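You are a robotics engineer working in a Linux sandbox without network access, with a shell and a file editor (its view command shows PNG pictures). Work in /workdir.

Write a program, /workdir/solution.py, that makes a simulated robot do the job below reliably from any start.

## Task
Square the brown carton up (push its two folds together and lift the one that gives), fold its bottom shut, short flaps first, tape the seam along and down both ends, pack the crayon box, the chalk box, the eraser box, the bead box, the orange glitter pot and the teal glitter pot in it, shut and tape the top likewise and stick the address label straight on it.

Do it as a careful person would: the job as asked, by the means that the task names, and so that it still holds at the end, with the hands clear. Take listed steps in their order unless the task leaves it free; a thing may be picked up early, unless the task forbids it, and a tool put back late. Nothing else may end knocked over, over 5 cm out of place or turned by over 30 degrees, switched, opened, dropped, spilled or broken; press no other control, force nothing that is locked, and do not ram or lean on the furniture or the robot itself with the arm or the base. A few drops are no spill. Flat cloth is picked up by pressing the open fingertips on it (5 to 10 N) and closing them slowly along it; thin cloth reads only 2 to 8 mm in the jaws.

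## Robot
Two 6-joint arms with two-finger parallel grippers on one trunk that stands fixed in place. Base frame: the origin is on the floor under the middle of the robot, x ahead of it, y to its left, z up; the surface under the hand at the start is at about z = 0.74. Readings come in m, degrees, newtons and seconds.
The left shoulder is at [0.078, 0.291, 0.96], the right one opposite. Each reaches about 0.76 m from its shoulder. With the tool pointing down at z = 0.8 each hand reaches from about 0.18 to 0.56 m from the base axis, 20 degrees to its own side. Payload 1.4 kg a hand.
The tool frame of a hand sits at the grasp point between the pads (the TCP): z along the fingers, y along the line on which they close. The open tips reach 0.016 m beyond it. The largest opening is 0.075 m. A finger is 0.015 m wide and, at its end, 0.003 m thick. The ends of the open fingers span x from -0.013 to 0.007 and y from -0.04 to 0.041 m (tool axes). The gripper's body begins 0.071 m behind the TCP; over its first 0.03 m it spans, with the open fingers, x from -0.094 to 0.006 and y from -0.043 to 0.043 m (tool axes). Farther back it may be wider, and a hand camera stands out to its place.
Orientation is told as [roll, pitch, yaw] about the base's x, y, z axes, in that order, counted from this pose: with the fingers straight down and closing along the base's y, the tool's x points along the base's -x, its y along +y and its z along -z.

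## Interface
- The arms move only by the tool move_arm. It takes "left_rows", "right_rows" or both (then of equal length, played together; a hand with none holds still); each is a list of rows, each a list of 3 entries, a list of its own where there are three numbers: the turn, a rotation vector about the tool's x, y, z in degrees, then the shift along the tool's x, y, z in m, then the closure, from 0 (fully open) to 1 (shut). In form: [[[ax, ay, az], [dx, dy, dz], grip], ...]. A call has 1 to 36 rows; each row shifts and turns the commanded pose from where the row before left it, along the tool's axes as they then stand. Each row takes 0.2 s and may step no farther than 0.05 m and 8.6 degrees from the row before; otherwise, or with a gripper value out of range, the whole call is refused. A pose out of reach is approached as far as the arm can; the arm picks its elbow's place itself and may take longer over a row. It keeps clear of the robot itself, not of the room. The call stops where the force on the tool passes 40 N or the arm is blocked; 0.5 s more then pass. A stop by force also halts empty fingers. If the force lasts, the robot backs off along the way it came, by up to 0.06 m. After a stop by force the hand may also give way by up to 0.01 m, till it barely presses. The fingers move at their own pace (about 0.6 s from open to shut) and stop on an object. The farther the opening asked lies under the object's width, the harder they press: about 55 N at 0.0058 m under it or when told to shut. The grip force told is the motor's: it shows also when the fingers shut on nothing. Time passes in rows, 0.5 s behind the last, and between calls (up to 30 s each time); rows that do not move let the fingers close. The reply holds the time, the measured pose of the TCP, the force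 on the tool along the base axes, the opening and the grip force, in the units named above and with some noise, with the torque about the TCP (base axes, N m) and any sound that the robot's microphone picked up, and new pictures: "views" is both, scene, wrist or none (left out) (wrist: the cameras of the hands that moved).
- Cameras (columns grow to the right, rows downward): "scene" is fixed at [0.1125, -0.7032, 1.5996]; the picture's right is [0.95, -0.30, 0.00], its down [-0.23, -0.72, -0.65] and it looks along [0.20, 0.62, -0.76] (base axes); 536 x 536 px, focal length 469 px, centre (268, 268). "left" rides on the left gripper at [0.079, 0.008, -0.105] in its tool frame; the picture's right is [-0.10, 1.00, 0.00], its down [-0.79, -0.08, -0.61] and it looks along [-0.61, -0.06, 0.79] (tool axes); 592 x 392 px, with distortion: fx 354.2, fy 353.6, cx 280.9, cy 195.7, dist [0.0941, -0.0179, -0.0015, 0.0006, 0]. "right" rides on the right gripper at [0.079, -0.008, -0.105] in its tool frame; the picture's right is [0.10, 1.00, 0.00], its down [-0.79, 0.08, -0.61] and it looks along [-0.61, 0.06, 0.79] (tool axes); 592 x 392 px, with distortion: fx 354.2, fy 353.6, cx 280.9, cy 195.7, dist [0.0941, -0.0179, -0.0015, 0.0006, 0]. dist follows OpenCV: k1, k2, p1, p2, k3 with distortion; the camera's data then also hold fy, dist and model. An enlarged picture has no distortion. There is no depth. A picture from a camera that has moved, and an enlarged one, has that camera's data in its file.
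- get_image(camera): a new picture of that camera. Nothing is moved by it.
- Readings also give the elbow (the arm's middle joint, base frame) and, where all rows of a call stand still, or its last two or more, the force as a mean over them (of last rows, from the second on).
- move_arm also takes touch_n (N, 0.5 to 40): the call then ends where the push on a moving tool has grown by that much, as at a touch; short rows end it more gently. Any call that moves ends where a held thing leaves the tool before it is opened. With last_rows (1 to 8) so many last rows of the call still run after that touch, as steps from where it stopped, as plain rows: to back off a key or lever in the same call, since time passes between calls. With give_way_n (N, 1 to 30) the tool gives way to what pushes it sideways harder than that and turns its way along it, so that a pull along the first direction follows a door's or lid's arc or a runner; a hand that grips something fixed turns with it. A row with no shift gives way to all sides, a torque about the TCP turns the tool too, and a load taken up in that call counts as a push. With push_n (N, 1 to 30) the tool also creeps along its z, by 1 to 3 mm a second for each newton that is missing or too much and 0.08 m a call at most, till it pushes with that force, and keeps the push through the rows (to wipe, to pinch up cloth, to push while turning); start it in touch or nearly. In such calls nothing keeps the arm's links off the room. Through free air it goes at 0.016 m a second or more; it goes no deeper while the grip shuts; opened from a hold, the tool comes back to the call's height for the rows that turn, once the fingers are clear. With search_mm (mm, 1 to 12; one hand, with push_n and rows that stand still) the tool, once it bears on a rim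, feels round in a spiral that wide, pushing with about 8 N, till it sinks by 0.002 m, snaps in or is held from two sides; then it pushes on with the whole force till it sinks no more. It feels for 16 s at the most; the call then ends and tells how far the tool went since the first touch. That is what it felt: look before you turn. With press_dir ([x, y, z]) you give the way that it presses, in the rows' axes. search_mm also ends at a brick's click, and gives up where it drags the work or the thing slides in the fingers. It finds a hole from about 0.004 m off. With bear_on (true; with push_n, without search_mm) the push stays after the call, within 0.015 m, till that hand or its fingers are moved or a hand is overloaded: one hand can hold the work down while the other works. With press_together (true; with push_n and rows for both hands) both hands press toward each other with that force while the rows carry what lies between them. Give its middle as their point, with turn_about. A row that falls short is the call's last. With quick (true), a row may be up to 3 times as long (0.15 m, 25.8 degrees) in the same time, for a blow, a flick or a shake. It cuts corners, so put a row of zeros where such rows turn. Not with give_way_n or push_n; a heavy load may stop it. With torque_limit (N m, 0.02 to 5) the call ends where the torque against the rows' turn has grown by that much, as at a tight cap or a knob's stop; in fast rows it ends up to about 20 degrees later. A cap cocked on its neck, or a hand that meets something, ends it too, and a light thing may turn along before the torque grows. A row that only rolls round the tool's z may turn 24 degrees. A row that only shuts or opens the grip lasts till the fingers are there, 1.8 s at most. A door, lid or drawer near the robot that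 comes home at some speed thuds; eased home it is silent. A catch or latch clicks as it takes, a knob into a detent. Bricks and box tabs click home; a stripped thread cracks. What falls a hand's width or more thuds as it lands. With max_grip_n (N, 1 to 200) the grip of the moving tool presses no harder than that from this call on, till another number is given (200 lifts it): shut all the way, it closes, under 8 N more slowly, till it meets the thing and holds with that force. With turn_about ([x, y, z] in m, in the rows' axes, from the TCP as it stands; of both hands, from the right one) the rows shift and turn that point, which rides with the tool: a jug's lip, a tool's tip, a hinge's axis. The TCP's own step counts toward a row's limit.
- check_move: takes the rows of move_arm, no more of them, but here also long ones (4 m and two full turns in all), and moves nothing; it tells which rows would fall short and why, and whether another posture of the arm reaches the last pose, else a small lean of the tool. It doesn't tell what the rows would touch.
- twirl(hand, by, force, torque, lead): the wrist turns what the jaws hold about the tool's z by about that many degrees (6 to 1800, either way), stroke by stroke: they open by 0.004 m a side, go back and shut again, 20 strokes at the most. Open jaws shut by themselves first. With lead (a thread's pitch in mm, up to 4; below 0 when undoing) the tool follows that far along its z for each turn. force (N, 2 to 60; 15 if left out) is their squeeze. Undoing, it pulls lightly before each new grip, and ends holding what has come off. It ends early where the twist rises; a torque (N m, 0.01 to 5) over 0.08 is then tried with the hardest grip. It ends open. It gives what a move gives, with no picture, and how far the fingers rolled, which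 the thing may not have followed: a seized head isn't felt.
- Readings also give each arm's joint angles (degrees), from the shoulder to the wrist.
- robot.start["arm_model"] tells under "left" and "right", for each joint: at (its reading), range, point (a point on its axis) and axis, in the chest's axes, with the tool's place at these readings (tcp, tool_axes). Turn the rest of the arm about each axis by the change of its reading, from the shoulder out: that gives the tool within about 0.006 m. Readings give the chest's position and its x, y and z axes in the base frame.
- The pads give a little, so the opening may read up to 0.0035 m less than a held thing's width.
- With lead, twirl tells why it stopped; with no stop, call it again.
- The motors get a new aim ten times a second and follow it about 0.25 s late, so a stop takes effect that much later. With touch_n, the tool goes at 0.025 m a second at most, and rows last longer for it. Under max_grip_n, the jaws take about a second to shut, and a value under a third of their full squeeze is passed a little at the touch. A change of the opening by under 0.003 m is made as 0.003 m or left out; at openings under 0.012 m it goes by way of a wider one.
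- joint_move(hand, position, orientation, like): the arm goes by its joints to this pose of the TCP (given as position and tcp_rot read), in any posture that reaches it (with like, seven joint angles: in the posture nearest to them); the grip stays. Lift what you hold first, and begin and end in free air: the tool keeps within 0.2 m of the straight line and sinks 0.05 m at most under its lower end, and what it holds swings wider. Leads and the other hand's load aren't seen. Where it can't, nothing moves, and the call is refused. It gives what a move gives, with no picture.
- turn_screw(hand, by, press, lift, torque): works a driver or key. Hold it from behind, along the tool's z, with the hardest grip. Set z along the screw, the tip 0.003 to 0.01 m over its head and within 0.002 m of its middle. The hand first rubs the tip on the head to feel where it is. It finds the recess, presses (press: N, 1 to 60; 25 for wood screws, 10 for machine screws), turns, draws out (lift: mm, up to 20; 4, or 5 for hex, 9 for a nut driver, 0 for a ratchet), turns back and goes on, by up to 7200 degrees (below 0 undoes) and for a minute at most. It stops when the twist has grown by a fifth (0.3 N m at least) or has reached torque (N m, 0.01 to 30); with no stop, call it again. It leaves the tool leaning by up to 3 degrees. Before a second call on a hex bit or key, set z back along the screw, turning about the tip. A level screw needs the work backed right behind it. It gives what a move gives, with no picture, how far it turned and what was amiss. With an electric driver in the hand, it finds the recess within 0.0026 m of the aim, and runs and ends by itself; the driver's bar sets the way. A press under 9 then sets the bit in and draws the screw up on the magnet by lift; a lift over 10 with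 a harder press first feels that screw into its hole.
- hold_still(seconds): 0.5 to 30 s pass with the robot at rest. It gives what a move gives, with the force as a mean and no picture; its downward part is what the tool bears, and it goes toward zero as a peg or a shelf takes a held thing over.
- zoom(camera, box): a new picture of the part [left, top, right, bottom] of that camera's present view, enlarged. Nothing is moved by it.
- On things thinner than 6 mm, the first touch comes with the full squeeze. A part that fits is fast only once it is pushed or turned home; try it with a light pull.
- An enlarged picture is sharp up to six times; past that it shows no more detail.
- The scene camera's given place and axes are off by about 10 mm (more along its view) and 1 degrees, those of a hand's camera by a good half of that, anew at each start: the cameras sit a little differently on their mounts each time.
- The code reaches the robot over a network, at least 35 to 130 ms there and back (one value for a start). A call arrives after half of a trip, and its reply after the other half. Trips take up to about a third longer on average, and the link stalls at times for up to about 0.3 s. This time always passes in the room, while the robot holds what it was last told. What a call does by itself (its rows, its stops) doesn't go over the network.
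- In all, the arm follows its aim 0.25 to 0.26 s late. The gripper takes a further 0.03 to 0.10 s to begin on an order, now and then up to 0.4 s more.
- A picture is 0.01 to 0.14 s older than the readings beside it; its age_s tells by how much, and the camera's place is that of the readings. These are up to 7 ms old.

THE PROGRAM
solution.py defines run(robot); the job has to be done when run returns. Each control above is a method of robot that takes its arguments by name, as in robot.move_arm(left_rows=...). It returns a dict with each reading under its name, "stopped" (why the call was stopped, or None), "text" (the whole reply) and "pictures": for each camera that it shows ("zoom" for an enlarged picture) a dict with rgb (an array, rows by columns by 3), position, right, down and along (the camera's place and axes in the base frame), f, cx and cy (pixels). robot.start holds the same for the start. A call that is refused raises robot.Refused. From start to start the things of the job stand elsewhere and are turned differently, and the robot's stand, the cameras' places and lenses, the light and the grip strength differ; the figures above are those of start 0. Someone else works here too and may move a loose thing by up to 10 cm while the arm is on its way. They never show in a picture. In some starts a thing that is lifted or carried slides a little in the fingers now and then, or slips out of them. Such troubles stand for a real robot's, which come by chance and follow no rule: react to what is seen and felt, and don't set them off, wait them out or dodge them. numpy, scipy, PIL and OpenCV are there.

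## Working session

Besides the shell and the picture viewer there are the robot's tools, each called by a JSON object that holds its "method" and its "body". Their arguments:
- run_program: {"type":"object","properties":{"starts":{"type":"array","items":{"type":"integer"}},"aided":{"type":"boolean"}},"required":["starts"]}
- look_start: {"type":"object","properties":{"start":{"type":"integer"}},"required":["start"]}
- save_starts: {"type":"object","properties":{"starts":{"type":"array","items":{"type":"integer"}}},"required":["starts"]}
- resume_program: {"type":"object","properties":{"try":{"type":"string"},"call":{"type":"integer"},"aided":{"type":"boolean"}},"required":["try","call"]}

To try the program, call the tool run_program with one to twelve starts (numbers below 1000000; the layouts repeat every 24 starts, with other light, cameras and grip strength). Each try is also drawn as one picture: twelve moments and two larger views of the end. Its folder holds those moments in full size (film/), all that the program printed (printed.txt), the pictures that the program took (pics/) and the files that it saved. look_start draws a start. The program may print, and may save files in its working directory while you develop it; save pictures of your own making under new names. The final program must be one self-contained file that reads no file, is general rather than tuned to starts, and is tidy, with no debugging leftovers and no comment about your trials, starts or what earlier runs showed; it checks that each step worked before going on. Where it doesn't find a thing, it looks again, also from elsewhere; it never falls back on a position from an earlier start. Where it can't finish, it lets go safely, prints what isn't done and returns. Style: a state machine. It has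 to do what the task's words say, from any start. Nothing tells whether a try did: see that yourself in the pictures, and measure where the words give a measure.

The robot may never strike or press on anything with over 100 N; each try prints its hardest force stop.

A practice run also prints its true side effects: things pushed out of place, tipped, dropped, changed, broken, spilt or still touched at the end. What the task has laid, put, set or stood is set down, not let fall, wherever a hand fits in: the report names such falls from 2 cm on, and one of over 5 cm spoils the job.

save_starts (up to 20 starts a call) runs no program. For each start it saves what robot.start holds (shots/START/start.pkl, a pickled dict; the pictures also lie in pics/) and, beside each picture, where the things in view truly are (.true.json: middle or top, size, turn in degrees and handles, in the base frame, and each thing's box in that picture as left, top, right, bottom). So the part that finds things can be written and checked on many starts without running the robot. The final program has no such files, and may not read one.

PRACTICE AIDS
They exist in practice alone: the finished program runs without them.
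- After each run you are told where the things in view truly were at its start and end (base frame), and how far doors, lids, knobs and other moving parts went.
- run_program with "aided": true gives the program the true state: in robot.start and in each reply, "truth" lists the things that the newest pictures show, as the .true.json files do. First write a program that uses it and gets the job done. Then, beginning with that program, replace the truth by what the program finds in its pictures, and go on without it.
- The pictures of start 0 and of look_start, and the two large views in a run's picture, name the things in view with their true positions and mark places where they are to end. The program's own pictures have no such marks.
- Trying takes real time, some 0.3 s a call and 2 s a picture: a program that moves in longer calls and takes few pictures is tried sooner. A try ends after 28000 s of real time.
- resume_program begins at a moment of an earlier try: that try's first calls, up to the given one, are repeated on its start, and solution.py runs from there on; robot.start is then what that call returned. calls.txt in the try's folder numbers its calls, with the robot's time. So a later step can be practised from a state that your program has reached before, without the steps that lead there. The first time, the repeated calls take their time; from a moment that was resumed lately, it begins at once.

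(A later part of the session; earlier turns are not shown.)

```bash
cd /workdir && cat src/d_body.py
```

```text
# ---------------------------------------------------------------- moving and looking

STAND = block(BASE, (-.16, -.44, .5), (.16, .44, .935))
MAST = block(BASE, (-.16, -.05, .8), (-.03, .05, 1.7))
CLUTTER = block(BASE, (.15, -1, .5), (1.2, 1, .80))
PARK = {hand: Pose(vec(.24, .56 * SIDE[hand], .95), rot(Z, 40 * SIDE[hand]) @ DOWN) for hand in HANDS}
ELBOW_ROOM = .025
ATTITUDES = np.array([pointing(toward, tilt, roll) for toward in range(-120, 121, 20) for tilt in (12, 24, 36, 48, 60)
                      for roll in range(-180, 180, 30)])


class Body:
    """Both arms and the cameras, worked in true coordinates."""

    def __init__(self, robot):
        self.robot = robot
        self.arms = {hand: Arm(hand, robot.start) for hand in HANDS}
        self.left, self.right = self.arms["left"], self.arms["right"]
        self.scene = Camera(robot.start["pictures"]["scene"])
        self.scene.rgb = self.scene.rgb[:, :, :1]
        self.scene_error = BASE
        self.gains = {name: np.ones(3) for name in HANDS + ("scene",)}
        self.obstacles = {"card": block(BASE, (.64, -.4, .7), (1.2, .4, 1.08))}
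        self.random = np.random.default_rng(1)
        self.interrupted = None

    def read(self, reply):
        for arm in self.arms.values():
            arm.read(reply)
        return reply

    def other(self, hand):
        return self.right if hand == "left" else self.left

    def play(self, paths, **options):
        """Run rows of (motor angles, grip, force) for one or both hands; tell whether all of them ran.

        Each joint is told a little more than wanted, to make up for its friction."""
        count = max(len(path) for path in paths.values())
        commands = {hand: [] for hand in paths}
        for hand, path in paths.items():
            arm = self.arms[hand]
            aim, lead = arm.aim, arm.lead
            for q, grip, force in list(path) + [path[-1]] * (count - len(path)):
                pushed = np.clip(lead + 4 * (q - aim), np.minimum(lead, -FRICTION), np.maximum(lead, FRICTION))
                aim, lead, bias = q, pushed, arm.bias_for(q, force)
                p, R, _, _ = chain(hand, np.clip(aim + lead + bias, LIMITS[:, 0] + .5, LIMITS[:, 1] - .5))
                commands[hand].append((Pose(p[0], R[0]), grip, aim, lead, bias, force))
        steps = {hand: [] for hand in paths}
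        for k in range(count):
            spans = {hand: (commands[hand][k - 1][0] if k else self.arms[hand].sent, commands[hand][k][0])
                     for hand in paths}
            parts = int(max(max(norm(b.p - a.p) / .0495, norm(rotvec(a.R.T @ b.R)) / 8.5)
                            for a, b in spans.values())) + 1
            for hand, (a, b) in spans.items():
                steps[hand] += [(a.toward(b, (n + 1) / parts),) + commands[hand][k][1:] for n in range(parts)]
        for first in range(0, len(next(iter(steps.values()))), 36):
            if not self.send({hand: rows[first:first + 36] for hand, rows in steps.items()}, options):
                return False
        return True

    def send(self, steps, options):
        arguments = dict(options)
        for hand, rows in steps.items():
            arm = self.arms[hand]
            arguments[hand + "_rows"] = []
            for pose, arm.grip, arm.aim, arm.lead, arm.bias, arm.force in rows:
                step = arm.sent.inverse() @ pose
                arguments[hand + "_rows"].append([rotvec(step.R).tolist(), step.p.tolist(), float(arm.grip)])
                arm.sent = pose
        reply = self.read(self.robot.move_arm(**arguments))
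        self.interrupted = reply["stopped"] or ("out of reach" if "out of reach" in reply["text"] else None)
        if self.interrupted:
            for hand in steps:
                arm = self.arms[hand]
                arm.sent, arm.aim, arm.force = read_pose(reply, hand), arm.q, np.zeros(3)
                arm.lead = arm.bias = np.zeros(6)
        return not self.interrupted

    def move(self, left=None, right=None, speed=.15, spin=35, **options):
        """Take the hands through poses in straight lines, in step with each other.

        An entry is a pose, a grip, a force to press with, or a tuple of these."""
        ways = {hand: way if isinstance(way, list) else [way]
                for hand, way in (("left", left), ("right", right)) if way is not None}
        paths = {hand: [] for hand in ways}
        now = {hand: [self.arms[hand].aimed, self.arms[hand].grip, self.arms[hand].force] for hand in ways}
        for k in range(max(len(way) for way in ways.values())):
            goals = {hand: list(now[hand]) for hand in ways}
            for hand, way in ways.items():
                entry = way[min(k, len(way) - 1)]
                for part in entry if type(entry) is tuple else [entry]:
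                    goals[hand][0 if isinstance(part, Pose) else 1 + np.ndim(part)] = part
            rows = int(max(max(norm(goals[hand][0].p - now[hand][0].p) / speed,
                               norm(rotvec(now[hand][0].R.T @ goals[hand][0].R)) / spin,
                               norm(goals[hand][2] - now[hand][2]) / 12)
                           for hand in ways) * 5 - 1e-3) + 1
            for hand, (goal, grip, force) in goals.items():
                start, _, before = now[hand]
                paths[hand] += [(self.arms[hand].angles(start.toward(goal, part)), grip,
                                 before + part * (force - before)) for part in np.arange(1, rows + 1) / rows]
            now = goals
        for hand, path in paths.items():
            if room_in_joints([row[0] for row in path]).min() < min(-3, room_in_joints(self.arms[hand].aim) - 1):
                raise Trouble(f"the {hand} arm cannot reach")
        return self.play(paths, **options)

    def settle(self, *hands, within=.0015, tries=3):
        """In free air, work off what friction and load have left of the way."""
        for _ in range(tries):
            paths = {}
            for arm in (self.arms[hand] for hand in hands):
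                pose, aimed = arm.pose, arm.aimed
                if norm(pose.p - aimed.p) + .002 * norm(rotvec(pose.R.T @ aimed.R)) > within + .001:
                    short = arm.aim - arm.q + WIND_UP * arm.strain
                    way = np.sign(short)
                    enough = np.maximum(way * arm.lead + np.abs(short), np.minimum(
                        .85 * FRICTION, way * arm.strain + 1.7 * FRICTION))
                    arm.lead = np.where(np.abs(short) > .12, way * np.minimum(enough, 12), arm.lead)
                    paths[arm.hand] = [(arm.aim, arm.grip, arm.force)] * 2
            if not paths or not self.play(paths):
                return

    def wait(self, seconds):
        self.read(self.robot.hold_still(seconds=seconds))

    def clearance(self, hand, q, obstacles, partner=None, width=None, touched=()):
        """For each row of motor angles, the least distance of the arm and its load from things.

        Only the fingertips may meet what is `touched`; `partner` is the other arm's motor angles."""
        middles, radii = self.arms[hand].balls(q, width)
        gaps = [(distance_to(box, middles) - radii).min(1) for box in obstacles]
        gaps += [np.delete(distance_to(box, middles) - radii, TIP_BALLS, 1).min(1) + .004 for box in touched]
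        gaps += [(distance_to(box, middles[:, 4:]) - radii[4:]).min(1) for box in (STAND, MAST)]
        own = np.linalg.norm(middles[:, 9:, None] - middles[:, None, :3], axis=-1)
        gaps.append((own - radii[9:, None] - radii[:3]).min((1, 2)) - .04)
        if partner is not None:
            theirs, their_radii = self.other(hand).balls(partner)
            apart = np.linalg.norm(middles[:, :, None] - theirs[0], axis=-1)
            gaps.append((apart - radii[:, None] - their_radii).min((1, 2)) - ELBOW_ROOM)
        return np.min(gaps, 0)

    def ease(self, hand, poses, obstacles=(), **more):
        """For a stack of poses: the room at each, in degrees or millimetres, whichever is less."""
        q = self.arms[hand].angles(poses)
        room = room_in_joints(q)
        hopeful = room > -5
        if hopeful.any():
            room[hopeful] = np.minimum(room[hopeful], 1000 * self.clearance(hand, q[hopeful], obstacles, **more) + 5)
        return room

    def easiest(self, hand, ways, obstacles=(), **more):
        """For ways of equally many poses: the least room on each."""
        poses = stack([pose for way in ways for pose in way])
        return self.ease(hand, poses, obstacles, **more).reshape(len(ways), -1).min(1)

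    def orient(self, hand, steps, partner=None, width=0.0):
        """Tool poses that lead the fingertips through steps (point, obstacles, touched things) with
        the most room and the least turning. Returns them with the least room on the way."""
        quaternions = Rotation.from_matrix(ATTITUDES).as_quat()
        turning = (np.degrees(2 * np.arccos(np.minimum(np.abs(quaternions @ quaternions.T), 1))) / 8) ** 2
        total, rooms, before = None, [], []
        for k, (point, obstacles, touched) in enumerate(steps):
            rooms.append(self.ease(hand, tip_at(point, ATTITUDES), obstacles, width=width, touched=touched,
                                   partner=None if partner is None else partner[k]))
            through = np.zeros((1, len(ATTITUDES))) if total is None else total[:, None] + turning
            before.append(through.argmin(0))
            total = through.min(0) + np.maximum(14 - rooms[-1], 0) ** 2
        chosen = [int(total.argmin())]
        for links in before[:0:-1]:
            chosen.insert(0, int(links[chosen[0]]))
        return ([tip_at(step[0], ATTITUDES[k]) for step, k in zip(steps, chosen)],
                min(room[k] for room, k in zip(rooms, chosen)))

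    def orient_both(self, steps):
        """The same for both hands at once, each keeping out of the other's way."""
        plans = []
        for order in (HANDS, HANDS[::-1]):
            ways, rooms, partner = {}, {}, None
            for hand in order + order[:1]:
                ways[hand], rooms[hand] = self.orient(hand, steps[hand], partner)
                partner = self.arms[hand].angles(stack(ways[hand]))
            plans.append((ways, min(rooms.values())))
        return max(plans, key=lambda plan: plan[1])

    def route(self, hand, goal):
        """Joint angles of a free way to the goal's angles: straight, or by one or two stops."""
        start = self.arms[hand].aim
        obstacles = [CLUTTER, *self.obstacles.values()]
        partner = self.other(hand).q
        at_ends = self.clearance(hand, np.array([start, goal]), obstacles, partner) - .004
        room = min(3.0, *room_in_joints([start, goal]))

        def shortfall(stops):
            q = np.vstack([np.linspace(a, b, int(np.abs(b - a).max() / 3) + 2) for a, b in zip(stops, stops[1:])])
            from_ends = np.abs(q[:, None] - np.array([start, goal])).max(-1)
            wanted = np.minimum(.025, (at_ends + .001 * from_ends).min(1))
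            return max((wanted - self.clearance(hand, q, obstacles, partner)).max(),
                       .01 * (room - room_in_joints(q).min()))

        ways = [[start, goal]]
        for k in range(400):
            spread = vec(20, 22, 22, 25, 18, 10) * (.3 + k / 200)
            parts = [self.random.uniform(.15, .85)] if k % 2 else [.15, .85]
            lifted = spread * (self.random.normal(size=6) - vec(0, .7, .2, .3, 0, 0))
            ways.append([start] + [start + part * (goal - start) + lifted
                                   + .4 * spread * self.random.normal(size=6) for part in parts] + [goal])
        ways.sort(key=lambda stops: sum(norm((b - a) * vec(2, 2, 2, 1, 1, .5)) for a, b in zip(stops, stops[1:])))
        least = []
        for stops in ways:
            least.append(shortfall(stops))
            if least[-1] <= 0:
                return stops
        if min(least) > .02:
            raise Trouble(f"no free way for the {hand} arm")
        return ways[int(np.argmin(least))]

    def travel(self, hand, pose, grip=None, pace=1.0, **options):
        """Go to a pose through free air, round whatever is in the way."""
        arm = self.arms[hand]
        goal = arm.angles(pose)
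        if room_in_joints(goal) < -3:
            raise Trouble(f"the {hand} arm cannot reach")
        stops = self.route(hand, goal)
        path = []
        for a, b in zip(stops, stops[1:]):
            p, R, _, _ = chain(hand, np.linspace(a, b, 13))
            shift = np.linalg.norm(np.diff(p, axis=0), axis=1).max()
            turn = max(norm(rotvec(u.T @ v)) for u, v in zip(R, R[1:]))
            rows = int(12 * max(shift / .042, turn / 7.5, np.abs(b - a).max() / 12 / 11) / pace) + 1
            path += [(q, arm.grip if grip is None else grip, np.zeros(3)) for q in np.linspace(a, b, rows + 1)[1:]]
        return self.play({hand: path}, **options)

    def park(self, *hands):
        for hand in hands:
            if norm(self.arms[hand].aimed.p - PARK[hand].p) > .03:
                self.travel(hand, PARK[hand])

    def eye(self, hand):
        """The true pose of a hand's camera in the tool's axes."""
        arm = self.arms[hand]
        return Pose(arm.mount.p + arm.errors[16:19], from_rotvec(arm.errors[19:22]) @ arm.mount.R)

    def look(self, name, around=None, size=.25):
        """A picture, enlarged round a point if one is given, in the table's usual colours."""
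        if around is None:
            picture = self.robot.get_image(camera=name)["pictures"][name]
        else:
            seen = self.scene.placed(self.scene_error @ self.scene.pose)
            rows, columns = seen.rgb.shape[:2]
            half = min(seen.f[0] * size / norm(around - seen.pose.p), rows / 2 - 1)
            u, v = np.clip(seen.project(around), half, vec(columns, rows) - half - 1)
            box = [int(u - half), int(v - half), int(u + half), int(v + half)]
            picture = self.robot.zoom(camera=name, box=box)["pictures"]["zoom"]
        camera = Camera(picture)
        gains = colour_gains(camera.rgb)
        if gains is not None:
            self.gains[name] = gains
        camera.rgb = camera.rgb * self.gains[name].astype(np.float32)
        if name == "scene":
            return camera.placed(self.scene_error @ camera.pose)
        return camera.placed(self.arms[name].pose @ self.eye(name))

    def viewpoint(self, hand, target, distance, R, rise=.15):
        """The tool pose with these axes whose camera has the target over the fingertips."""
        eye = self.eye(hand)
        return Pose(target - R @ (eye @ (distance * unit(vec(0, -rise, 1)))), R)
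```

```bash
cd /workdir && cat src/c_cam.py src/e_flat.py src/f_carton.py src/h_job.py
```

```text
# ---------------------------------------------------------------- pictures

TABLE_GREEN = vec(115, 150, 122)


class Camera:
    """A picture with the pose and the lens of the camera that took it."""

    def __init__(self, picture):
        self.rgb = np.asarray(picture["rgb"], np.float32)
        turn = np.column_stack([picture["right"], picture["down"], picture["along"]])
        self.pose = Pose(np.array(picture["position"], float), Rotation.from_matrix(turn).as_matrix())
        self.f = vec(picture["f"], picture.get("fy", picture["f"]))
        self.c = vec(picture["cx"], picture["cy"]) - 0.5
        self.dist = np.array(picture.get("dist", np.zeros(5)), float)

    def placed(self, pose):
        other = object.__new__(Camera)
        other.__dict__.update(self.__dict__, pose=pose)
        return other

    def bend(self, n):
        k1, k2, p1, p2, k3 = self.dist
        x, y = n[..., 0], n[..., 1]
        r2 = np.minimum(x * x + y * y, 2.0)
        k = 1 + r2 * (k1 + r2 * (k2 + r2 * k3))
        return np.stack([x * k + 2 * p1 * x * y + p2 * (r2 + 2 * x * x),
                         y * k + p1 * (r2 + 2 * y * y) + 2 * p2 * x * y], -1)

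    def project(self, points):
        local = self.pose.local(points)
        return self.bend(local[..., :2] / np.maximum(local[..., 2:], 1e-3)) * self.f + self.c

    def rays(self, pixels):
        goal = (np.asarray(pixels, float) - self.c) / self.f
        n = goal.copy()
        for _ in range(6):
            n += goal - self.bend(n)
        return np.concatenate([n, np.ones_like(n[..., :1])], -1) @ self.pose.R.T

    def at_height(self, pixels, z):
        d = self.rays(pixels)
        return self.pose.p + d * ((z - self.pose.p[2]) / d[..., 2:])

    def shows(self, pixels, border=2):
        rows, columns = self.rgb.shape[:2]
        u, v = pixels[..., 0], pixels[..., 1]
        return (u > border) & (u < columns - 1 - border) & (v > border) & (v < rows - 1 - border)

    def sample(self, pixels, image=None):
        image = np.asarray(self.rgb if image is None else image, np.float32)
        grid = np.clip(pixels, -1e4, 1e4).astype(np.float32)
        flat = grid.ndim == 2
        grid = grid[None] if flat else grid
        values = cv2.remap(image, grid[..., 0], grid[..., 1], cv2.INTER_LINEAR,
                           borderMode=cv2.BORDER_REPLICATE)
        return values[0] if flat else values

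    def smooth(self, sigma=0.7):
        return cv2.GaussianBlur(self.rgb, (0, 0), sigma)


def hsv(rgb):
    """Hue in degrees, saturation from 0 to 1 and value from 0 to 255."""
    pixels = np.asarray(rgb, np.float32)
    converted = cv2.cvtColor(pixels.reshape(1, -1, 3), cv2.COLOR_RGB2HSV).reshape(pixels.shape)
    return converted[..., 0], converted[..., 1], converted[..., 2]


def coloured(rgb, hues, saturations, values=(0, 999)):
    h, s, v = hsv(rgb)
    return (((h - hues[0]) % 360 <= hues[1] - hues[0]) & (s >= saturations[0]) & (s <= saturations[1])
            & (v >= values[0]) & (v <= values[1]))


def is_table(rgb):
    return coloured(rgb, (100, 170), (.11, .45), (35, 999))


def is_board(rgb):
    return coloured(rgb, (20, 46), (.25, .56), (110, 999))


def colour_gains(rgb):
    """The gains that give the table its usual green, or None where too little of it shows."""
    table = coloured(rgb, (98, 178), (.13, .4), (70, 999))
    return TABLE_GREEN / np.median(rgb[table], 0) if table.mean() > .08 else None


def grid(low, high, step, z):
    """Points on a level plane: rows run along x, columns along y."""
    x, y = np.meshgrid(np.arange(low[0], high[0], step), np.arange(low[1], high[1], step), indexing="ij")
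    return np.stack([x, y, np.full_like(x, z)], -1)


Edges = namedtuple("Edges", "points pixels normals")


def find_edges(camera, points, along, outward, reach, judge):
    """Where a model's edge points really lie in a picture, sought across the edge.

    `judge(inner, near_inner, near_outer, outer)` gets the colours on both sides of each place and
    rates it. Returns which points were found, their pixels and the edges' normals in the picture.
    """
    pixels = camera.project(points)
    tangents = camera.project(points + along * 1e-3) - pixels
    normals = tangents[:, ::-1] * vec(-1, 1) / (np.linalg.norm(tangents, axis=1, keepdims=True) + 1e-9)
    normals *= np.sign(((camera.project(points + outward * 1e-3) - pixels) * normals).sum(1))[:, None]
    offsets = np.arange(-reach - 4, reach + 4.01, 0.5)
    spots = pixels[:, None] + offsets[None, :, None] * normals[:, None]
    colours = camera.sample(spots, camera.smooth())
    rating = judge(colours[:, :-16], colours[:, 7:-9], colours[:, 9:-7], colours[:, 16:])
    rating = np.where(camera.shows(spots[:, 8:-8], 5), rating, 0)
    rows = np.arange(len(points))
    best = rating.argmax(1)
    found = (rating[rows, best] > 0) & (best > 0) & (best < rating.shape[1] - 1)
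    best = np.clip(best, 1, rating.shape[1] - 2)
    a, b, c = (rating[rows, best + k] for k in (-1, 0, 1))
    between = np.clip(.5 * (a - c) / np.minimum(a - 2 * b + c, -1e-6), -.5, .5)
    return found, pixels + (offsets[8:-8][best] + .5 * between)[:, None] * normals, normals


def edge_misfit(camera, edges, frame=BASE):
    return ((camera.project(frame @ edges.points) - edges.pixels) * edges.normals).sum(1)


def strokes(segments):
    """Points, directions and outward directions along segments (start, end, outward, count)."""
    points = np.vstack([np.linspace(a, b, n) for a, b, _, n in segments])
    along = np.vstack([[unit(np.subtract(b, a))] * n for a, b, _, n in segments])
    return points, along, np.vstack([[out] * n for _, _, out, n in segments]).astype(float)


# ---------------------------------------------------------------- the flat carton and the calibration

# The flat carton's frame: x from the fold that stays to the fold that gives, y toward its top flaps.
LOW, HIGH = .007, .0123
FLAT_RIM = strokes([segment for s in (1, -1) for segment in (
    ((-.172, s * .1173, LOW), (-.04, s * .1173, HIGH), (0, s, 0), 10),
    ((-.02, s * .1213, HIGH), (.172, s * .1213, HIGH), (0, s, 0), 12),
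    ((-.1763, s * .052, LOW), (-.1763, s * .11, LOW), (-1, 0, 0), 5),
    ((.1763, s * .054, HIGH), (.1763, s * .114, HIGH), (1, 0, 0), 5),
    ((s * .1795, -.036, (LOW, HIGH)[s > 0]), (s * .1795, .036, (LOW, HIGH)[s > 0]), (s, 0, 0), 5))])
FLAT_SLITS = strokes([((x, s * .054, HIGH), (x, s * .11, HIGH), (out, 0, 0), 5)
                      for s in (1, -1) for x, out in ((-.0327, 1), (-.0276, -1))])


def board_on_table(inner, near_inner, near_outer, outer):
    drop = near_inner[..., 0] - near_outer[..., 0]
    return np.where(is_board(inner) & is_table(outer) & (drop > 5), drop, 0)


def board_at_slit(inner, near_inner, near_outer, outer):
    drop = near_inner[..., 0] - near_outer[..., 0]
    return np.where(is_board(inner) & (near_outer[..., 0] < .75 * inner[..., 0]) & (drop > 12), drop, 0)


def flat_edges(camera, flat, reach, slits=True):
    parts = []
    for (points, along, outward), judge in [(FLAT_RIM, board_on_table), (FLAT_SLITS, board_at_slit)][:1 + slits]:
        found, pixels, normals = find_edges(camera, flat @ points, along @ flat.R.T, outward @ flat.R.T,
                                            reach, judge)
        parts.append((points[found], pixels[found], normals[found]))
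    return Edges(*(np.vstack(column) for column in zip(*parts)))


def aligned_on_flat(camera, flat, first_reach=45):
    """The flat carton's edges in a picture whose camera may be off by several degrees."""
    def moved(x):
        return camera.placed(Pose(camera.pose.p + x[:3] * .01, from_rotvec(x[3:] * 4) @ camera.pose.R))

    x = np.zeros(6)
    for reach in (first_reach, first_reach / 2, 12, 6, 3, 3):
        edges = flat_edges(moved(x), flat, reach, slits=reach < 7)
        if len(edges.points) < 20:
            return None
        x = least_squares(lambda x: np.r_[edge_misfit(moved(x), edges, flat), x * reach / 12], x,
                          loss="soft_l1", f_scale=max(reach / 8, .4)).x
    return edges if np.median(np.abs(edge_misfit(moved(x), edges, flat))) < .7 else None


def spot_flat(camera):
    """Roughly where the flat carton lies in a picture, or None."""
    step = .005
    points = grid((.05, -.55), (.95, .65), step, TABLE + HIGH)
    pixels = camera.project(points)
    colours = camera.sample(pixels, camera.smooth(1.0))
    evidence = (is_board(colours).astype(np.float32) - is_table(colours)) * camera.shows(pixels)
    offsets = grid((-.25, -.25), (.2501, .2501), step, 0)
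    scores = []
    for yaw in range(0, 180, 3):
        beyond = (np.abs(offsets @ rot(Z, yaw))[..., :2] - vec(.178, .119)).max(-1)
        shape = np.where(beyond < 0, 1, np.where(beyond < .02, -.6, 0)).astype(np.float32)
        scores.append(cv2.filter2D(evidence, -1, shape / (beyond < 0).sum(), borderType=cv2.BORDER_CONSTANT))
    turn, row, column = np.unravel_index(np.argmax(scores), np.shape(scores))
    if np.max(scores) < .6:
        return None
    return level(*points[row, column, :2], TABLE, 3.0 * turn)


def facing_of_flat(camera, flat):
    """The flat carton's frame, turned round if its slits lie toward the other end; None if unseen."""
    counts = []
    both = [flat, flat @ level(0, 0, 0, 180)]
    for frame in both:
        edges = aligned_on_flat(camera, frame, 24)
        counts.append(0 if edges is None else int((np.abs(edges.points[:, 0] + .03) < .004).sum()))
    return both[int(np.argmax(counts))] if max(counts) >= min(counts) + 3 else None


def flat_from_edges(cameras, flat):
    """The flat carton's frame as calibrated cameras see it, or None if they don't agree on it."""
    x = np.zeros(3)

    def moved(x):
        return flat @ level(x[0], x[1], 0, x[2] * 300)

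    for reach in (25, 12, 5, 3):
        edges = [flat_edges(camera, moved(x), reach, slits=reach < 7) for camera in cameras]
        if sum(len(e.points) for e in edges) < 25:
            return None
        fit = least_squares(lambda x: np.concatenate([edge_misfit(camera, e, moved(x))
                                                      for camera, e in zip(cameras, edges)] + [x * 20]),
                            x, loss="soft_l1", f_scale=max(reach / 8, .5))
        x = fit.x
    return moved(x) if np.median(np.abs(fit.fun)) < 1.5 else None


def calibration_poses(body, hand, flat, count):
    """Reachable poses, as unlike each other as may be, from which the camera sees the carton."""
    arm, random = body.arms[hand], body.random
    obstacles = [CLUTTER, *body.obstacles.values()]
    poses = []
    for _ in range(3000):
        R = (rot(Z, random.uniform(-150, 150)) @ rot(Y, random.uniform(-80, 30)) @ rot(X, random.uniform(-35, 35))
             @ DOWN @ rot(Z, random.uniform(-180, 180)))
        pose = body.viewpoint(hand, flat @ vec(0, 0, HIGH), random.uniform(.28, .44), R)
        if (R @ arm.mount.R)[2, 2] < -.65 and arm.room(pose) > 10 and pose.p[0] > .24 and len(poses) < 150:
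            if body.clearance(hand, arm.angles(pose), obstacles, body.other(hand).q)[0] > .04:
                poses.append(pose)
    q = np.array([arm.angles(pose) for pose in poses]) * vec(1.5, 1, 1, 1, 1, .6)
    chosen = [0]
    while len(chosen) < min(count, len(poses)):
        chosen.append(int(np.linalg.norm(q[:, None] - q[chosen], axis=-1).min(1).argmax()))
    order, at = [], arm.aim * vec(1.5, 1, 1, 1, 1, .6)
    while chosen:
        order.append(min(chosen, key=lambda k: norm(q[k] - at)))
        chosen.remove(order[-1])
        at = q[order[-1]]
    return [poses[k] for k in order]


def fingertips(cameras):
    """The pixels of both open fingertips, from what stays dark in all pictures of a hand's camera."""
    brightest = cv2.GaussianBlur(np.percentile([c.rgb.max(-1) for c in cameras], 80, axis=0), (0, 0), .6)
    fine = cv2.resize(brightest, None, fx=4, fy=4, interpolation=cv2.INTER_LINEAR) < 115
    labels, _ = ndimage.label(fine)
    rows, columns = np.nonzero(np.isin(labels, labels[-20][fine[-20]]))
    tips = []
    for side in (columns < 4 * cameras[0].c[0], columns > 4 * cameras[0].c[0]):
        if not side.any():
            return None
        top = side & (rows < rows[side].min() + 12)
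        tips.append((columns[top].mean(), rows[side].min()))
    return (np.array(tips) + .5) / 4 - .5


Sighting = namedtuple("Sighting", "q camera edges")


def calibrate(body, flat, sightings, scene):
    """Fit the errors of both arms and of the scene camera, and the carton's place, to all edges seen.

    Returns the carton's frame and the usual misfit in pixels."""
    def unpack(x):
        errors = {hand: USUAL_ERRORS + ERROR_SPREAD * x[22 * k:22 * k + 22] for k, hand in enumerate(HANDS)}
        return errors, BASE.turned(from_rotvec(x[47:50]), body.scene.pose.p).shifted(.01 * x[44:47]), \
            flat @ level(.05 * x[50], .05 * x[51], 0, 10 * x[52])

    tips = {hand: fingertips([s.camera for s in seen]) for hand, seen in sightings.items()}

    def misfits(x):
        errors, scene_error, frame = unpack(x)
        parts = [.5 * edge_misfit(s.camera.placed(scene_error @ s.camera.pose), s.edges, frame) for s in scene]
        for hand, seen in sightings.items():
            mount, e = body.arms[hand].mount, errors[hand]
            eye = Pose(mount.p + e[16:19], from_rotvec(e[19:22]) @ mount.R)
            p, R, _ = true_chain(hand, np.array([s.q for s in seen]), e)
            parts += [edge_misfit(s.camera.placed(Pose(p[k], R[k]) @ eye), s.edges, frame) for k, s in enumerate(seen)]
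            if tips[hand] is not None:
                corners = vec((.005, -.0389, .016), (.005, .0389, .016))
                parts.append(np.tile((seen[0].camera.placed(eye).project(corners) - tips[hand]).ravel(), 8))
        return parts

    x = np.zeros(53)
    for scale in (8.0, 1.0):
        x = least_squares(lambda x: np.concatenate([np.arcsinh(m / scale) * scale / 2.5 for m in misfits(x)] + [x]),
                          x, max_nfev=20).x
    errors, body.scene_error, frame = unpack(x)
    for hand in HANDS:
        body.arms[hand].errors = errors[hand]
    return frame, [float(np.median(np.abs(m))) for m in misfits(x)]



# ---------------------------------------------------------------- the opened carton

LONG, SHORT, FLAP, SKIN = .2135, .1535, .075, .0018
NEAR, FAR, RIGHT, LEFT = range(4)
HINGE_HEIGHT = (.0425, .0425, .0465, .0465)
HALF_WIDTH = (SHORT / 2, SHORT / 2, LONG / 2, LONG / 2)
SLIT = .0035


class Carton(namedtuple("Carton", "pose corner upper lower")):
    """The carton about its middle: x along the long walls, z toward the flaps being worked on.

    `corner` is the angle between its walls. `upper` and `lower` hold the angles of the flaps at the
    two ends (0 open, 90 shut), named as they stand for taping: the short ones NEAR and FAR, then
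    the long ones RIGHT and LEFT."""

    def hinge(self, side, end=1):
        """A flap's hinge: x points into the carton, z along the open flap."""
        across = SHORT / 2 * vec(cos(self.corner), sin(self.corner), 0)
        place, yaw = [(-LONG / 2 * X, self.corner - 90), (LONG / 2 * X, self.corner + 90),
                      (-across, 90), (across, -90)][side]
        turn = rot(Z, yaw) if end > 0 else rot(Z, yaw) @ rot(X, 180)
        return self.pose @ Pose(place + end * HINGE_HEIGHT[side] * Z, turn)

    def flap_frame(self, side, end=1, angle=None):
        angle = (self.upper if end > 0 else self.lower)[side] if angle is None else angle
        return self.hinge(side, end) @ Pose(np.zeros(3), rot(Y, angle))

    def flap(self, side, end=1, angle=None):
        half = HALF_WIDTH[side] - SLIT
        return block(self.flap_frame(side, end, angle), (-SKIN, -half, 0), (SKIN, half, FLAP))

    def wall(self, side):
        half = HALF_WIDTH[side]
        return block(self.hinge(side), (-SKIN, -half, -2 * HINGE_HEIGHT[side]), (SKIN, half, 0))

    @property
    def walls(self):
        return [self.wall(side) for side in range(4)]

    @property
    def panels(self):
        return self.walls + [self.flap(side, end) for end in (1, -1) for side in range(4)]

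    @property
    def hull(self):
        """The smallest box along its own axes that holds it."""
        points = self.pose.local(np.vstack([corners_of(panel) for panel in self.panels]))
        return block(self.pose, points.min(0), points.max(0))

    def on_flap(self, side, angle, radius=.055, along=0.0):
        """Where a fingertip is when it bears on the outside of an upper flap."""
        return self.flap_frame(side, 1, angle) @ vec(-.004, along, radius)

    def folded(self, sides, angle):
        return self._replace(upper=tuple(angle if side in sides else was for side, was in enumerate(self.upper)))


OPEN, SHUT = (0.0,) * 4, (90.0,) * 4
CORNERS = vec(*[(x, y, z) for x in (-1, 1) for y in (-1, 1) for z in (-1, 1)])


def corners_of(box):
    return box.pose @ (CORNERS * box.half)


def standing(x, y, yaw, corner=90.0, upper=OPEN, lower=OPEN):
    """The carton standing on its lower flaps, open or shut."""
    height = HINGE_HEIGHT[LEFT] + (FLAP if lower == OPEN else SKIN)
    return Carton(level(x, y, TABLE + height, yaw), corner, upper, lower)


def fold_steps(carton, sides, angles, radius=.055):
    """For two opposite flaps, the steps of the fingertips that fold them, starting clear of them."""
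    steps = {side: [] for side in sides}
    for k, angle in enumerate([angles[0]] + list(angles)):
        bent = carton.folded(sides, angle)
        others = [bent.flap(side) for side in range(4) if side not in sides and bent.upper[side] < 60]
        for side in sides:
            point = bent.on_flap(side, angle, radius) - (k == 0) * .025 * bent.flap_frame(side).R[:, 0]
            steps[side].append((point, others, [bent.flap(side), bent.wall(side)]))
    return steps

# ---------------------------------------------------------------- the job

class Job:
    """The state machine. Each state does one step, checks it and names the next state."""

    def __init__(self, robot):
        self.body = Body(robot)
        self.flat = None

    def find_carton(self):
        body = self.body
        body.move(left=0.0, right=0.0)
        body.park("left", "right")
        for name in ("scene", "left", "right"):
            if name != "scene":
                R = rot(Z, -25 * SIDE[name]) @ rot(Y, 10) @ DOWN
                body.travel(name, body.viewpoint(name, vec(.45, .05, TABLE), .42, R))
            camera = body.look(name)
            if name != "scene":
                body.park(name)
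            flat = spot_flat(camera)
            if flat is not None:
                self.flat = facing_of_flat(body.look(name, flat.p) if name == "scene" else camera, flat)
            if self.flat is not None:
                return "calibrate"
        raise Trouble("the flat carton is not to be seen")

    def calibrate(self):
        body = self.body
        sightings = {}
        for hand, arm in body.arms.items():
            sightings[hand] = []
            for pose in calibration_poses(body, hand, self.flat, 11):
                body.travel(hand, pose)
                body.wait(.5)
                camera = body.look(hand)
                edges = aligned_on_flat(camera, self.flat)
                if edges is not None:
                    sightings[hand].append(Sighting(arm.q - WIND_UP * arm.strain, camera, edges))
            body.park(hand)
        camera = body.look("scene", self.flat.p)
        edges = aligned_on_flat(camera, self.flat)
        scene = [] if edges is None else [Sighting(None, camera, edges)]
        self.flat, misfits = calibrate(body, self.flat, sightings, scene)
        log("calibrated", {h: len(s) for h, s in sightings.items()}, np.round(misfits, 1), self.flat.p, self.flat.yaw)
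        return None
```

```bash
cd /workdir && cat dev/devlib.py dev/b.sh dev/l.sh; for f in sq2 sqz e31 e32b e33 gunlib clamplib; do echo "#### $f"; cat dev/$f.py; done
```

```text
# ======== development harness
import base64, pickle, time, traceback, zlib, inspect
np.set_printoptions(precision=3, suppress=True, linewidth=220)
LOG = open('log.txt', 'w')
def log(*a):
    print(*a, file=LOG, flush=True)
RESUME = None
class Spy:
    def __init__(self, robot, calls=0):
        self._r = robot; self.start = robot.start; self.Refused = robot.Refused; self.calls = calls; self.truth = {}; self.clock = robot.start.get('clock', 0); self.job = None; self.verbose = False; self.last = robot.start
        self.note(robot.start)
    def note(self, r):
        self.clock = r.get('clock', self.clock)
        for t in r.get('truth') or []:
            self.truth[t['name']] = dict(t, call=self.calls)
        if 'left_position' in r: self.last = r
    def __getattr__(self, name):
        f = getattr(self._r, name)
        def call(**k):
            r = f(**k); self.calls += 1; self.note(r)
            extra = [l for l in r['text'].split('\n') if name not in ('zoom', 'get_image') and not l.startswith(('left_', 'right_', 'chest', 'clock', 'left joints allow', 'right joints allow', 'truth'))]
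            if r['stopped'] or extra: log('  #%d t%.0f %s !!' % (self.calls, self.clock, name), r['stopped'] or '', ' ; '.join(extra)[:300])
            return r
        return call
SPY = None
def arms(tag='', hands=HANDS):
    b = SPY.job.body
    log('#%d t%.0f %s' % (SPY.calls, SPY.clock, tag), ' | '.join('%s %s e%s r%s f%s w%.0f' % (h[0], ints(1000 * b.arms[h].tip), ints(1000 * (b.arms[h].tip - b.arms[h].aimed @ TIP)), ints(rotvec(b.arms[h].pose.R @ b.arms[h].aimed.R.T)), ints(b.arms[h].felt), 1000*b.arms[h].width) for h in hands))
def ints(v):
    return '(' + ','.join('%d' % round(x) for x in v) + ')'
def carton_truth(tag=''):
    s = ''; T = SPY.truth
    for n, t in sorted(T.items(), key=lambda kv: kv[0].split()[::-1]):
        if n.startswith('brown carton') and 'now' in t and t['call'] == SPY.calls:
            w = n.split()[2:]; s += ' %s%s:%.0f' % (dict(back='K', front='F', left='L', right='R')[w[0]], w[1][0], t['now'])
    b = T.get('brown carton inside', {}); c = T.get('brown carton', {})
    log('   #%d %s' % (SPY.calls, tag), s, 'in', ints(1000 * vec(*b['top'])), b.get('yaw'), ('F %s tilt %s' % (ints(1000 * vec(*c['centre'])), c.get('tilt')) if c.get('call') == SPY.calls else ''))
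def snap(tag='', at=None, size=.25, cam='scene'):
    c = SPY.job.body.look(cam, at, size) if at is not None else SPY.job.body.look(cam)
    carton_truth(tag); keep(c, tag); return c
def keep(c, tag=''):
    cv2.imwrite('s%04d_%s.jpg' % (SPY.calls, str(tag).replace(' ', '_')), np.clip(c.rgb, 0, 255).astype(np.uint8)[..., ::-1], [1, 92])
def plain(o):
    return o
def checkpoint(state):
    job = SPY.job; r = job.body.robot; job.body.robot = None
    def pack(o):
        if isinstance(o, tuple) and hasattr(o, '_fields'): return ('__nt__', type(o).__name__, [pack(v) for v in o])
        if isinstance(o, dict): return {k: pack(v) for k, v in o.items()}
        if isinstance(o, list): return [pack(v) for v in o]
        if isinstance(o, tuple): return ('__t__', [pack(v) for v in o])
        if hasattr(o, '__dict__') and type(o).__name__ in globals(): return ('__o__', type(o).__name__, pack(o.__dict__))
        return o
    scene_rgb = job.body.scene.rgb; job.body.scene.rgb = np.zeros(scene_rgb.shape, np.uint8)
    open('ck_%04d_%s.pkl' % (SPY.calls, state), 'wb').write(zlib.compress(pickle.dumps((SPY.calls, state, pack(job), SPY.truth))))
    job.body.robot = r
    log('== %s #%d t%.0f wall %.0f' % (state, SPY.calls, SPY.clock, time.time() - T0))
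def unpack_state(o):
    if isinstance(o, dict): return {k: unpack_state(v) for k, v in o.items()}
    if isinstance(o, list): return [unpack_state(v) for v in o]
    if isinstance(o, tuple):
        if o[0] == '__nt__': return globals()[o[1]](*unpack_state(o[2]))
        if o[0] == '__t__': return tuple(unpack_state(o[1]))
        x = object.__new__(globals()[o[1]]); x.__dict__.update(unpack_state(o[2])); return x
    return o
def begin(robot):
    global SPY, T0
    T0 = time.time()
    if RESUME:
        calls, state, packed, truth = pickle.loads(zlib.decompress(base64.b64decode(RESUME)))
        SPY = Spy(robot, calls); job = unpack_state(packed); job.body.robot = SPY; SPY.truth = {**truth, **SPY.truth}
        job.body.left, job.body.right = job.body.arms['left'], job.body.arms['right']
        for a in job.body.arms.values():
            for k, v in dict(bias=np.zeros(6), force=np.zeros(3), presses_at=TIP, weight=0., weight_at=TIP).items(): a.__dict__.setdefault(k, v)
        if 'left_position' in robot.start: job.body.read(robot.start)
    else:
        SPY = Spy(robot); job = Job(SPY); state = 'find_carton'
    SPY.job = job
    return job, state
def drive(job, state, until=()):
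    while state and state not in until:
        checkpoint(state)
        state = getattr(job, state)()
    return state
def run(robot):
    job, state = begin(robot)
    try:
        experiment(job, job.body, state)
    except Exception:
        log(traceback.format_exc()); print('failed:', traceback.format_exc()[-120:])
    log('end #%d t%.0f wall %.0f' % (SPY.calls, SPY.clock, time.time() - T0))
def now(part):
    return SPY.truth['brown carton ' + part]['now']
def fresh(name):
    t = SPY.truth.get(name); return t is not None and t['call'] == SPY.calls
def tube_truth(guess, theta=None):
    """Fit the tube's centre frame (x A->C, y to top flaps, z front->back) to the truth of the newest picture."""
    L, S = .2135, .1535
    T = {n[13:]: t for n, t in SPY.truth.items() if n.startswith('brown carton') and t['call'] == SPY.calls and 'centre' in t}
    ths = [t['now'] if n.split()[0] != 'back' else 180 - t['now'] for n, t in T.items() if n.endswith('wall')]
    th = ths[0] if ths else theta
    d = vec(cos(th), 0, sin(th)); n_ = vec(sin(th), 0, -cos(th))
    walls = {'front': (-S / 2 * d, Z, .0465), 'back': (S / 2 * d, -Z, .0465), 'left': (-L / 2 * X, n_, .0425), 'right': (L / 2 * X, -n_, .0425)}
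    a, b, flaps = [], [], {}
    for n, t in T.items():
        w = n.split() or ['front', 'wall']; c, inw, h = walls[w[0]]
        if w[1] != 'wall':
            s = 1 if w[1] == 'top' else -1; f = t['now']; flaps[w[0][0].upper().replace('B', 'K') + w[1][0]] = f
            c = c + s * Y * (h + .0375 * cos(f)) + inw * .0375 * sin(f)
        a.append(c); b.append(t['centre'])
    a, b = np.array(a), np.array(b)
    at = lambda x: Pose(guess.p + x[:3], from_rotvec(x[3:]) @ guess.R)
    fit = least_squares(lambda x: np.r_[(at(x) @ a - b).ravel(), 1e-6 * x[3:]], np.zeros(6))
    P = at(fit.x); log('    tube', ints(1000 * P.p), 'yaw %.0f axis %s th %.0f n%d res %.1f' % (P.yaw, ints(100 * P.R[:, 1]), th, len(a), 1000 * np.abs(fit.fun).max()))
    return P, th, flaps
def true_carton(guess, tag='', size=.25):
    """snapshot + Carton (z toward the bottom flaps) from the truth"""
    snap(tag, guess.pose.p + .03 * Z, size)
    T, th, f = tube_truth(guess.pose @ Pose(np.zeros(3), rot(X, -90)), guess.corner)
    up = tuple(f.get(k + 'b', a) for k, a in zip('LRFK', guess.upper)); lo = tuple(f.get(k + 't', a) for k, a in zip('LRFK', guess.lower))
    return Carton(T @ Pose(np.zeros(3), rot(X, 90)), th, up, lo)
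def upright(C): return C._replace(pose=level(*C.pose.p, C.pose.yaw))
#!/bin/bash
# usage: dev/b.sh experiment.py [checkpoint.pkl] ; builds solution.py with the dev harness
cd /workdir; cat src/*.py > tmp/lib.py; cat src/*.py dev/devlib.py "$1" > solution.py
if [ -n "$2" ]; then echo "RESUME = '$(base64 -w0 $2)'" >> solution.py; echo "resume: $2"; fi
python3 -m py_compile solution.py
#!/bin/bash
# show log of newest run and montage of its snapshots: dev/l.sh cols scale [glob...]
cd /workdir; d=$(dev/last.sh); cd $d; echo $d; cut -c1-330 log.txt
c=${1:-3}; s=${2:-0.7}; shift; shift
if [ $# -gt 0 ]; then f=$(for g in "$@"; do ls s*$g*.jpg; done); else f=$(ls s*.jpg); fi
rm -f /workdir/tmp/m.png; [ -n "$f" ] && python3 /workdir/dev/mont.py /workdir/tmp/m.png $c $s $f
#### sq2
LONG, SHORT = .2135, .1535
def square(job, body, snapit=True):
    F=job.flat; U=F.R[:,0]
    def finger(u,z,lean): return tip_at(F@vec(u,0,z),F.R@rot(Z,90)@rot(X,lean)@DOWN)
    def gap(): return norm(body.left.tip-body.right.tip)
    body.travel('left',finger(-.2,.12,-8),1); body.travel('right',finger(.2,.12,30),1)
    body.move(finger(-.192,.015,-8),finger(.197,.015,30)); body.settle('left','right')
    body.move([finger(-.192,.002,-8),finger(-.184,.003,-8)],[finger(.197,.002,30),finger(.183,.002,30)],speed=.04)
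    body.move([18*U,18*U,18*U],[-18*U,finger(.178,.04,30),finger(.172,.06,30)],speed=.035); arms('gap %.3f'%gap())
    A=lambda th: -.184+.065*min(th-15,75)/75
    def C(th): return finger(A(th)+.004+LONG+.153*cos(th)+.002*sin(th),.002+.153*sin(th),np.interp(th,[0,90,135],[30,40,35]))
    steps=[(35,10),(45,6),(60,4),(75,3),(90,2),(105,2)]
    body.move([(finger(A(th),.004,-8-37*(th-15)/90),f*U) for th,f in steps],[(C(th),-f*U-3*Z*(th>70)) for th,f in steps],speed=.07); arms('105')
    a=A(90)
    body.move([(finger(a-.03,.02,-45),0*U),finger(a-.07,.07,-30),finger(a-.10,.15,-15)],-3.5*Z)
    body.move(right=[C(th) for th in (115,125,134)],speed=.08); arms('135',['right']); snap('135',F.p+.08*Z,.33)
    E=C(134); body.move(right=[(E.shifted(.01*U+.03*Z),0*U),E.shifted(.06*U+.075*Z),E.shifted(.16*U+.09*Z)],speed=.1)
    return F@level(a+.004+LONG/2,0,.0787,0)
def pinch(K,bend,skew,side,u=0):
    d=cos(bend)*Y-sin(bend)*Z
    return K@Pose(-.048*d+u*X,axes(cos(skew)*d+sin(skew)*X,y=side*np.cross(X,d)))
def lift_path(K,E,bend,lean,ks):
    out=[]
    for k in ks:
        tilt=np.interp(k,[0,.7,1],[0,85,90]); yaw=wrap(heading(E.R[:,0])-K.yaw)*np.interp(k,[0,.3,.9],[0,0,1])
        p=K.p+np.interp(k,[0,.15,.9],[0,0,1])*(E.p-K.p); p[2]=np.interp(k,[0,.15,.35,.5,.7,.9,1],[K.p[2],.95,.985,.985,.955,.93,E.p[2]])
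        out.append((Pose(p,rot(Z,yaw)@K.R@rot(X,-tilt)),np.interp(k,[0,.3,1],[bend,10,lean])))
    return out
def plan_pinch(body,hand,T,th,E,u=0):
    K=T@Pose(vec(.0768*cos(th),-.0465,.0768*sin(th)),np.eye(3)); EK=E@Pose(vec(.0768*cos(th),.0768*sin(th),.1678),rot(X,-90))
    opts=[(b,sk,sd,ln) for b in (15,25,35,45) for sk in range(-45,46,15) for sd in (1,-1) for ln in (-15,0,15)]
    ks=[0,.15,.35,.5,.7,.9,1]
    e=body.easiest(hand,[[pinch(K,b,sk,sd,u).shifted(-.06*K.R[:,1])]+[pinch(Q,bb,sk,sd,u) for Q,bb in lift_path(K,EK,b,ln,ks)] for b,sk,sd,ln in opts])
    score=np.minimum(e,10)*3-np.array([.5*b-.2*ln for b,sk,sd,ln in opts]); k=score.argmax()
    return K,EK,opts[k],e[k]
#### sqz
def squeeze(job, body, C, sides, angles, force, groups):
    st=fold_steps(C,sides,angles); hands=dict(zip(HANDS,sides))
    ways,room=body.orient_both({h:st[s] for h,s in hands.items()}); log('room',room)
    body.obstacles['carton']=C.hull
    for h in HANDS: body.travel(h,ways[h][0].shifted(.03*Z),1)
    body.move(ways['left'][0],ways['right'][0]); body.settle(*HANDS); arms('ready')
    rows={h:[(P,force*min(a/17,1)*C.flap_frame(s,1,a).R[:,0]) for P,a in zip(ways[h][1:],angles)] for h,s in hands.items()}
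    for ks in groups:
        body.move(*[[rows[h][k] for k in ks] for h in HANDS],speed=.06); arms(angles[ks[-1]]); D=true_carton(C,angles[ks[-1]])
    return ways
#### e31
def squeeze(job, body, C, sides, angles, force, groups):
    st=fold_steps(C,sides,angles); hands=dict(zip(HANDS,sides))
    ways,room=body.orient_both({h:st[s] for h,s in hands.items()}); log('room',room)
    body.obstacles['carton']=C.hull
    for h in HANDS: body.travel(h,ways[h][0].shifted(.03*Z),1)
    body.move(ways['left'][0],ways['right'][0]); body.settle(*HANDS); arms('ready')
    rows={h:[(P,force*min(a/17,1)*C.flap_frame(s,1,a).R[:,0]) for P,a in zip(ways[h][1:],angles)] for h,s in hands.items()}
    for ks in groups:
        body.move(*[[rows[h][k] for k in ks] for h in HANDS],speed=.06); arms(angles[ks[-1]]); D=true_carton(C,angles[ks[-1]])
    return ways
def experiment(job, body, state):
    C=upright(true_carton(standing(.43,0,-20),'start'))
    G=level(.37,-.01,C.pose.p[2],-25); P=body.left.pose; body.left.lead=np.zeros(6); Q=G@C.pose.inverse()@P
    body.move(left=[P.shifted(.012*Z),Q.shifted(.012*Z),Q,0,0,0,Q.shifted(.07*Z)],speed=.1)
    C=upright(true_carton(C._replace(pose=G),'put')); body.obstacles={'card':body.obstacles['card']}; job.C=C; checkpoint('put')
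    ways=squeeze(job,body,C,(NEAR,FAR),[0,15,30,45,60,75,90,105,120],2.7,[[0],[1],[2],[3,4],[5,6],[7,8]]); checkpoint('over')
    body.move(*[[(ways[h][7],0*Z),ways[h][7].shifted(.05*Z),ways[h][7].shifted(.1*Z+.02*SIDE[h]*Y)] for h in HANDS],speed=.1)
    job.C=true_carton(C,'off'); checkpoint('off')
#### e32b
def experiment(job, body, state):
    C=job.C; angles=[0,15,30,45,60,75,90,105,120]
    st=fold_steps(C,(NEAR,FAR),angles); ways,room=body.orient_both({'left':st[NEAR],'right':st[FAR]})
    body.move(*[[(P,0*Z) for P in ways[h][-2:2:-1]] for h in HANDS],speed=.12)
    C=upright(true_carton(C,'off')); body.obstacles['carton']=C.hull; body.park('right','left'); job.C=C; checkpoint('shorts')
    C=upright(true_carton(C,'parked'))
    ways=squeeze(job,body,C,(LEFT,RIGHT),[-10,0,15,30,45,60,75,90,98],4,[[0,1,2],[3,4],[5,6],[7],[8]]); job.ways=ways; checkpoint('longs')
    body.move(*[[(P,0*Z) for P in ways[h][-2:4:-1]] for h in HANDS],speed=.12)
    job.C=true_carton(C,'off'); checkpoint('off'); body.wait(10); true_carton(C,'10s')
#### e33
def experiment(job, body, state):
    C=job.C; body.obstacles['carton']=C.hull
    for h,side in (('left',NEAR),('right',FAR)):
        H=C.hinge(side); best=None
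        def pose(o,depth,w): 
            az,tl,y,ln=o; R=rot(H.R[:,1],ln)@pointing(C.pose.yaw+az,tl,0)
            return tip_at(H@vec(w/2-.008,y,-depth),R)
        opts=[(az,tl,y,ln) for az in (90,-90) for tl in (0,8,16,24) for y in np.arange(-.05,.051,.01) for ln in (-15,-8,0,8,15)]
        e=body.easiest(h,[[pose(o,-.05,.06),pose(o,.03,.06),pose(o,.03,.02)] for o in opts],[C.flap(LEFT),C.flap(RIGHT),C.wall(LEFT),C.wall(RIGHT)],width=.04)
        k=(np.minimum(e,10)-.2*np.abs([o[3] for o in opts])).argmax(); o=opts[k]; log(h,o,e[k])
        body.travel(h,pose(o,-.085,.055),1-.055/.075); body.move(**{h:pose(o,-.04,.055)}); body.settle(h)
        body.move(**{h:[pose(o,0,.055),pose(o,.03,.055)]},speed=.06); arms('down',[h]); true_carton(C,'down')
        for w in (.035,.022,.012):
            body.move(**{h:[(pose(o,.03,w),1-w/.075)]*3},speed=.05); arms(w,[h]); log(SPY.last[h+'_grip_force']); true_carton(C,w)
        body.move(**{h:[(pose(o,.03,.05),1-.05/.075)]*2+[pose(o,0,.05),pose(o,-.085,.05)]},speed=.1); C=upright(true_carton(C,'off')); body.park(h)
    job.C=C; checkpoint('creased')
#### gunlib
ROLLER=vec(.137,-.051,.029)
def gun_grip(rev,al=0,x=-.055):
    return tip_at(vec(x,-.017,.005),rot(Y,-al)@rot(Z,180*rev)@DOWN)
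def gun_true():
    t=SPY.truth['red tape gun']; log('   gun',t['call'],t['centre'],t['yaw'],t['tilt'],t.get('handles')); return t
def gun_on(B,x,z,lam):
    R=np.column_stack([-(sin(lam)*X+cos(lam)*Z),-(cos(lam)*X-sin(lam)*Z),Y])
    return B@Pose(vec(x,0,z)-R@ROLLER,R)
def take(body,P,grip=1):
    up=P.shifted(.07*Z); body.travel('right',up,.35); body.move(right=P.shifted(.025*Z)); body.settle('right'); body.move(right=P,speed=.05); body.settle('right',tries=1); arms('at',['right'])
    body.move(right=[1,1,1,1]); arms('shut',['right'])
GUN_BALLS=vec((.137,-.051,.012,.016),(.137,-.051,.044,.016),(.105,-.035,.028,.03),(.032,.009,.028,.06),(-.09,-.017,.029,.02),(-.135,-.017,.029,.02))
def holding(r,H):
    r.held=H; r.weight=4.3; r.weight_at=H@vec(.02,0,.028); r.presses_at=H@ROLLER; r.load=np.c_[H@GUN_BALLS[:,:3],GUN_BALLS[:,3]]
#### clamplib
def clamp_pose(c,n,l,beta,s):
    R=axes(cos(beta)*n+sin(beta)*l,x=s*(sin(beta)*n-cos(beta)*l))
    return Pose(c-R@vec(.006 if s>0 else -.012,0,.016),R)
def tube_true():
    t=SPY.truth['brown carton']; return level(t['centre'][0],t['centre'][1],TABLE+.0787,t['yaw'])
def parts(tag=''):
    log('    ',tag,' '.join('%s%s%s'%(n.split()[2][0].upper() if n.split()[2]!='back' else 'K',n.split()[3][0],ints(1000*vec(*t['centre']))) for n,t in sorted(SPY.truth.items()) if n.startswith('brown carton') and n.endswith('wall') and t['call']==SPY.calls))
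def turn_path(T,E,ks,half=vec(.1085,.1213,.0787)):
    out=[]
    for k in ks:
        P=T.toward(E,k); low=np.abs(P.R[2])@half
        out.append(Pose(vec(P.p[0],P.p[1],TABLE+low+(.02 if 0<k<1 else 0)),P.R))
    return out
def plan_clamp(body,T,E):
    opts=[(be,s,ph) for be,s in ((20,-1),(32,-1),(20,1),(32,1),(45,1),(58,1)) for ph in range(20,101,10)]
    W=turn_path(T,E,np.linspace(0,1,5)); out={}
    for h in HANDS:
        holds=[clamp_pose(vec(-.1085*SIDE[h],0,.012 if h=='left' else .025),X*SIDE[h],-cos(ph)*Z+sin(ph)*Y,be,s) for be,s,ph in opts]
        e=body.ease(h,[[P@H for P in W] for H in holds],[block(BASE,(0,-1,.5),(1,1,.74))]); k=e.argmax(); out[h]=holds[k]; log(h,opts[k],round(e[k]))
    return out['left'],out['right']
```

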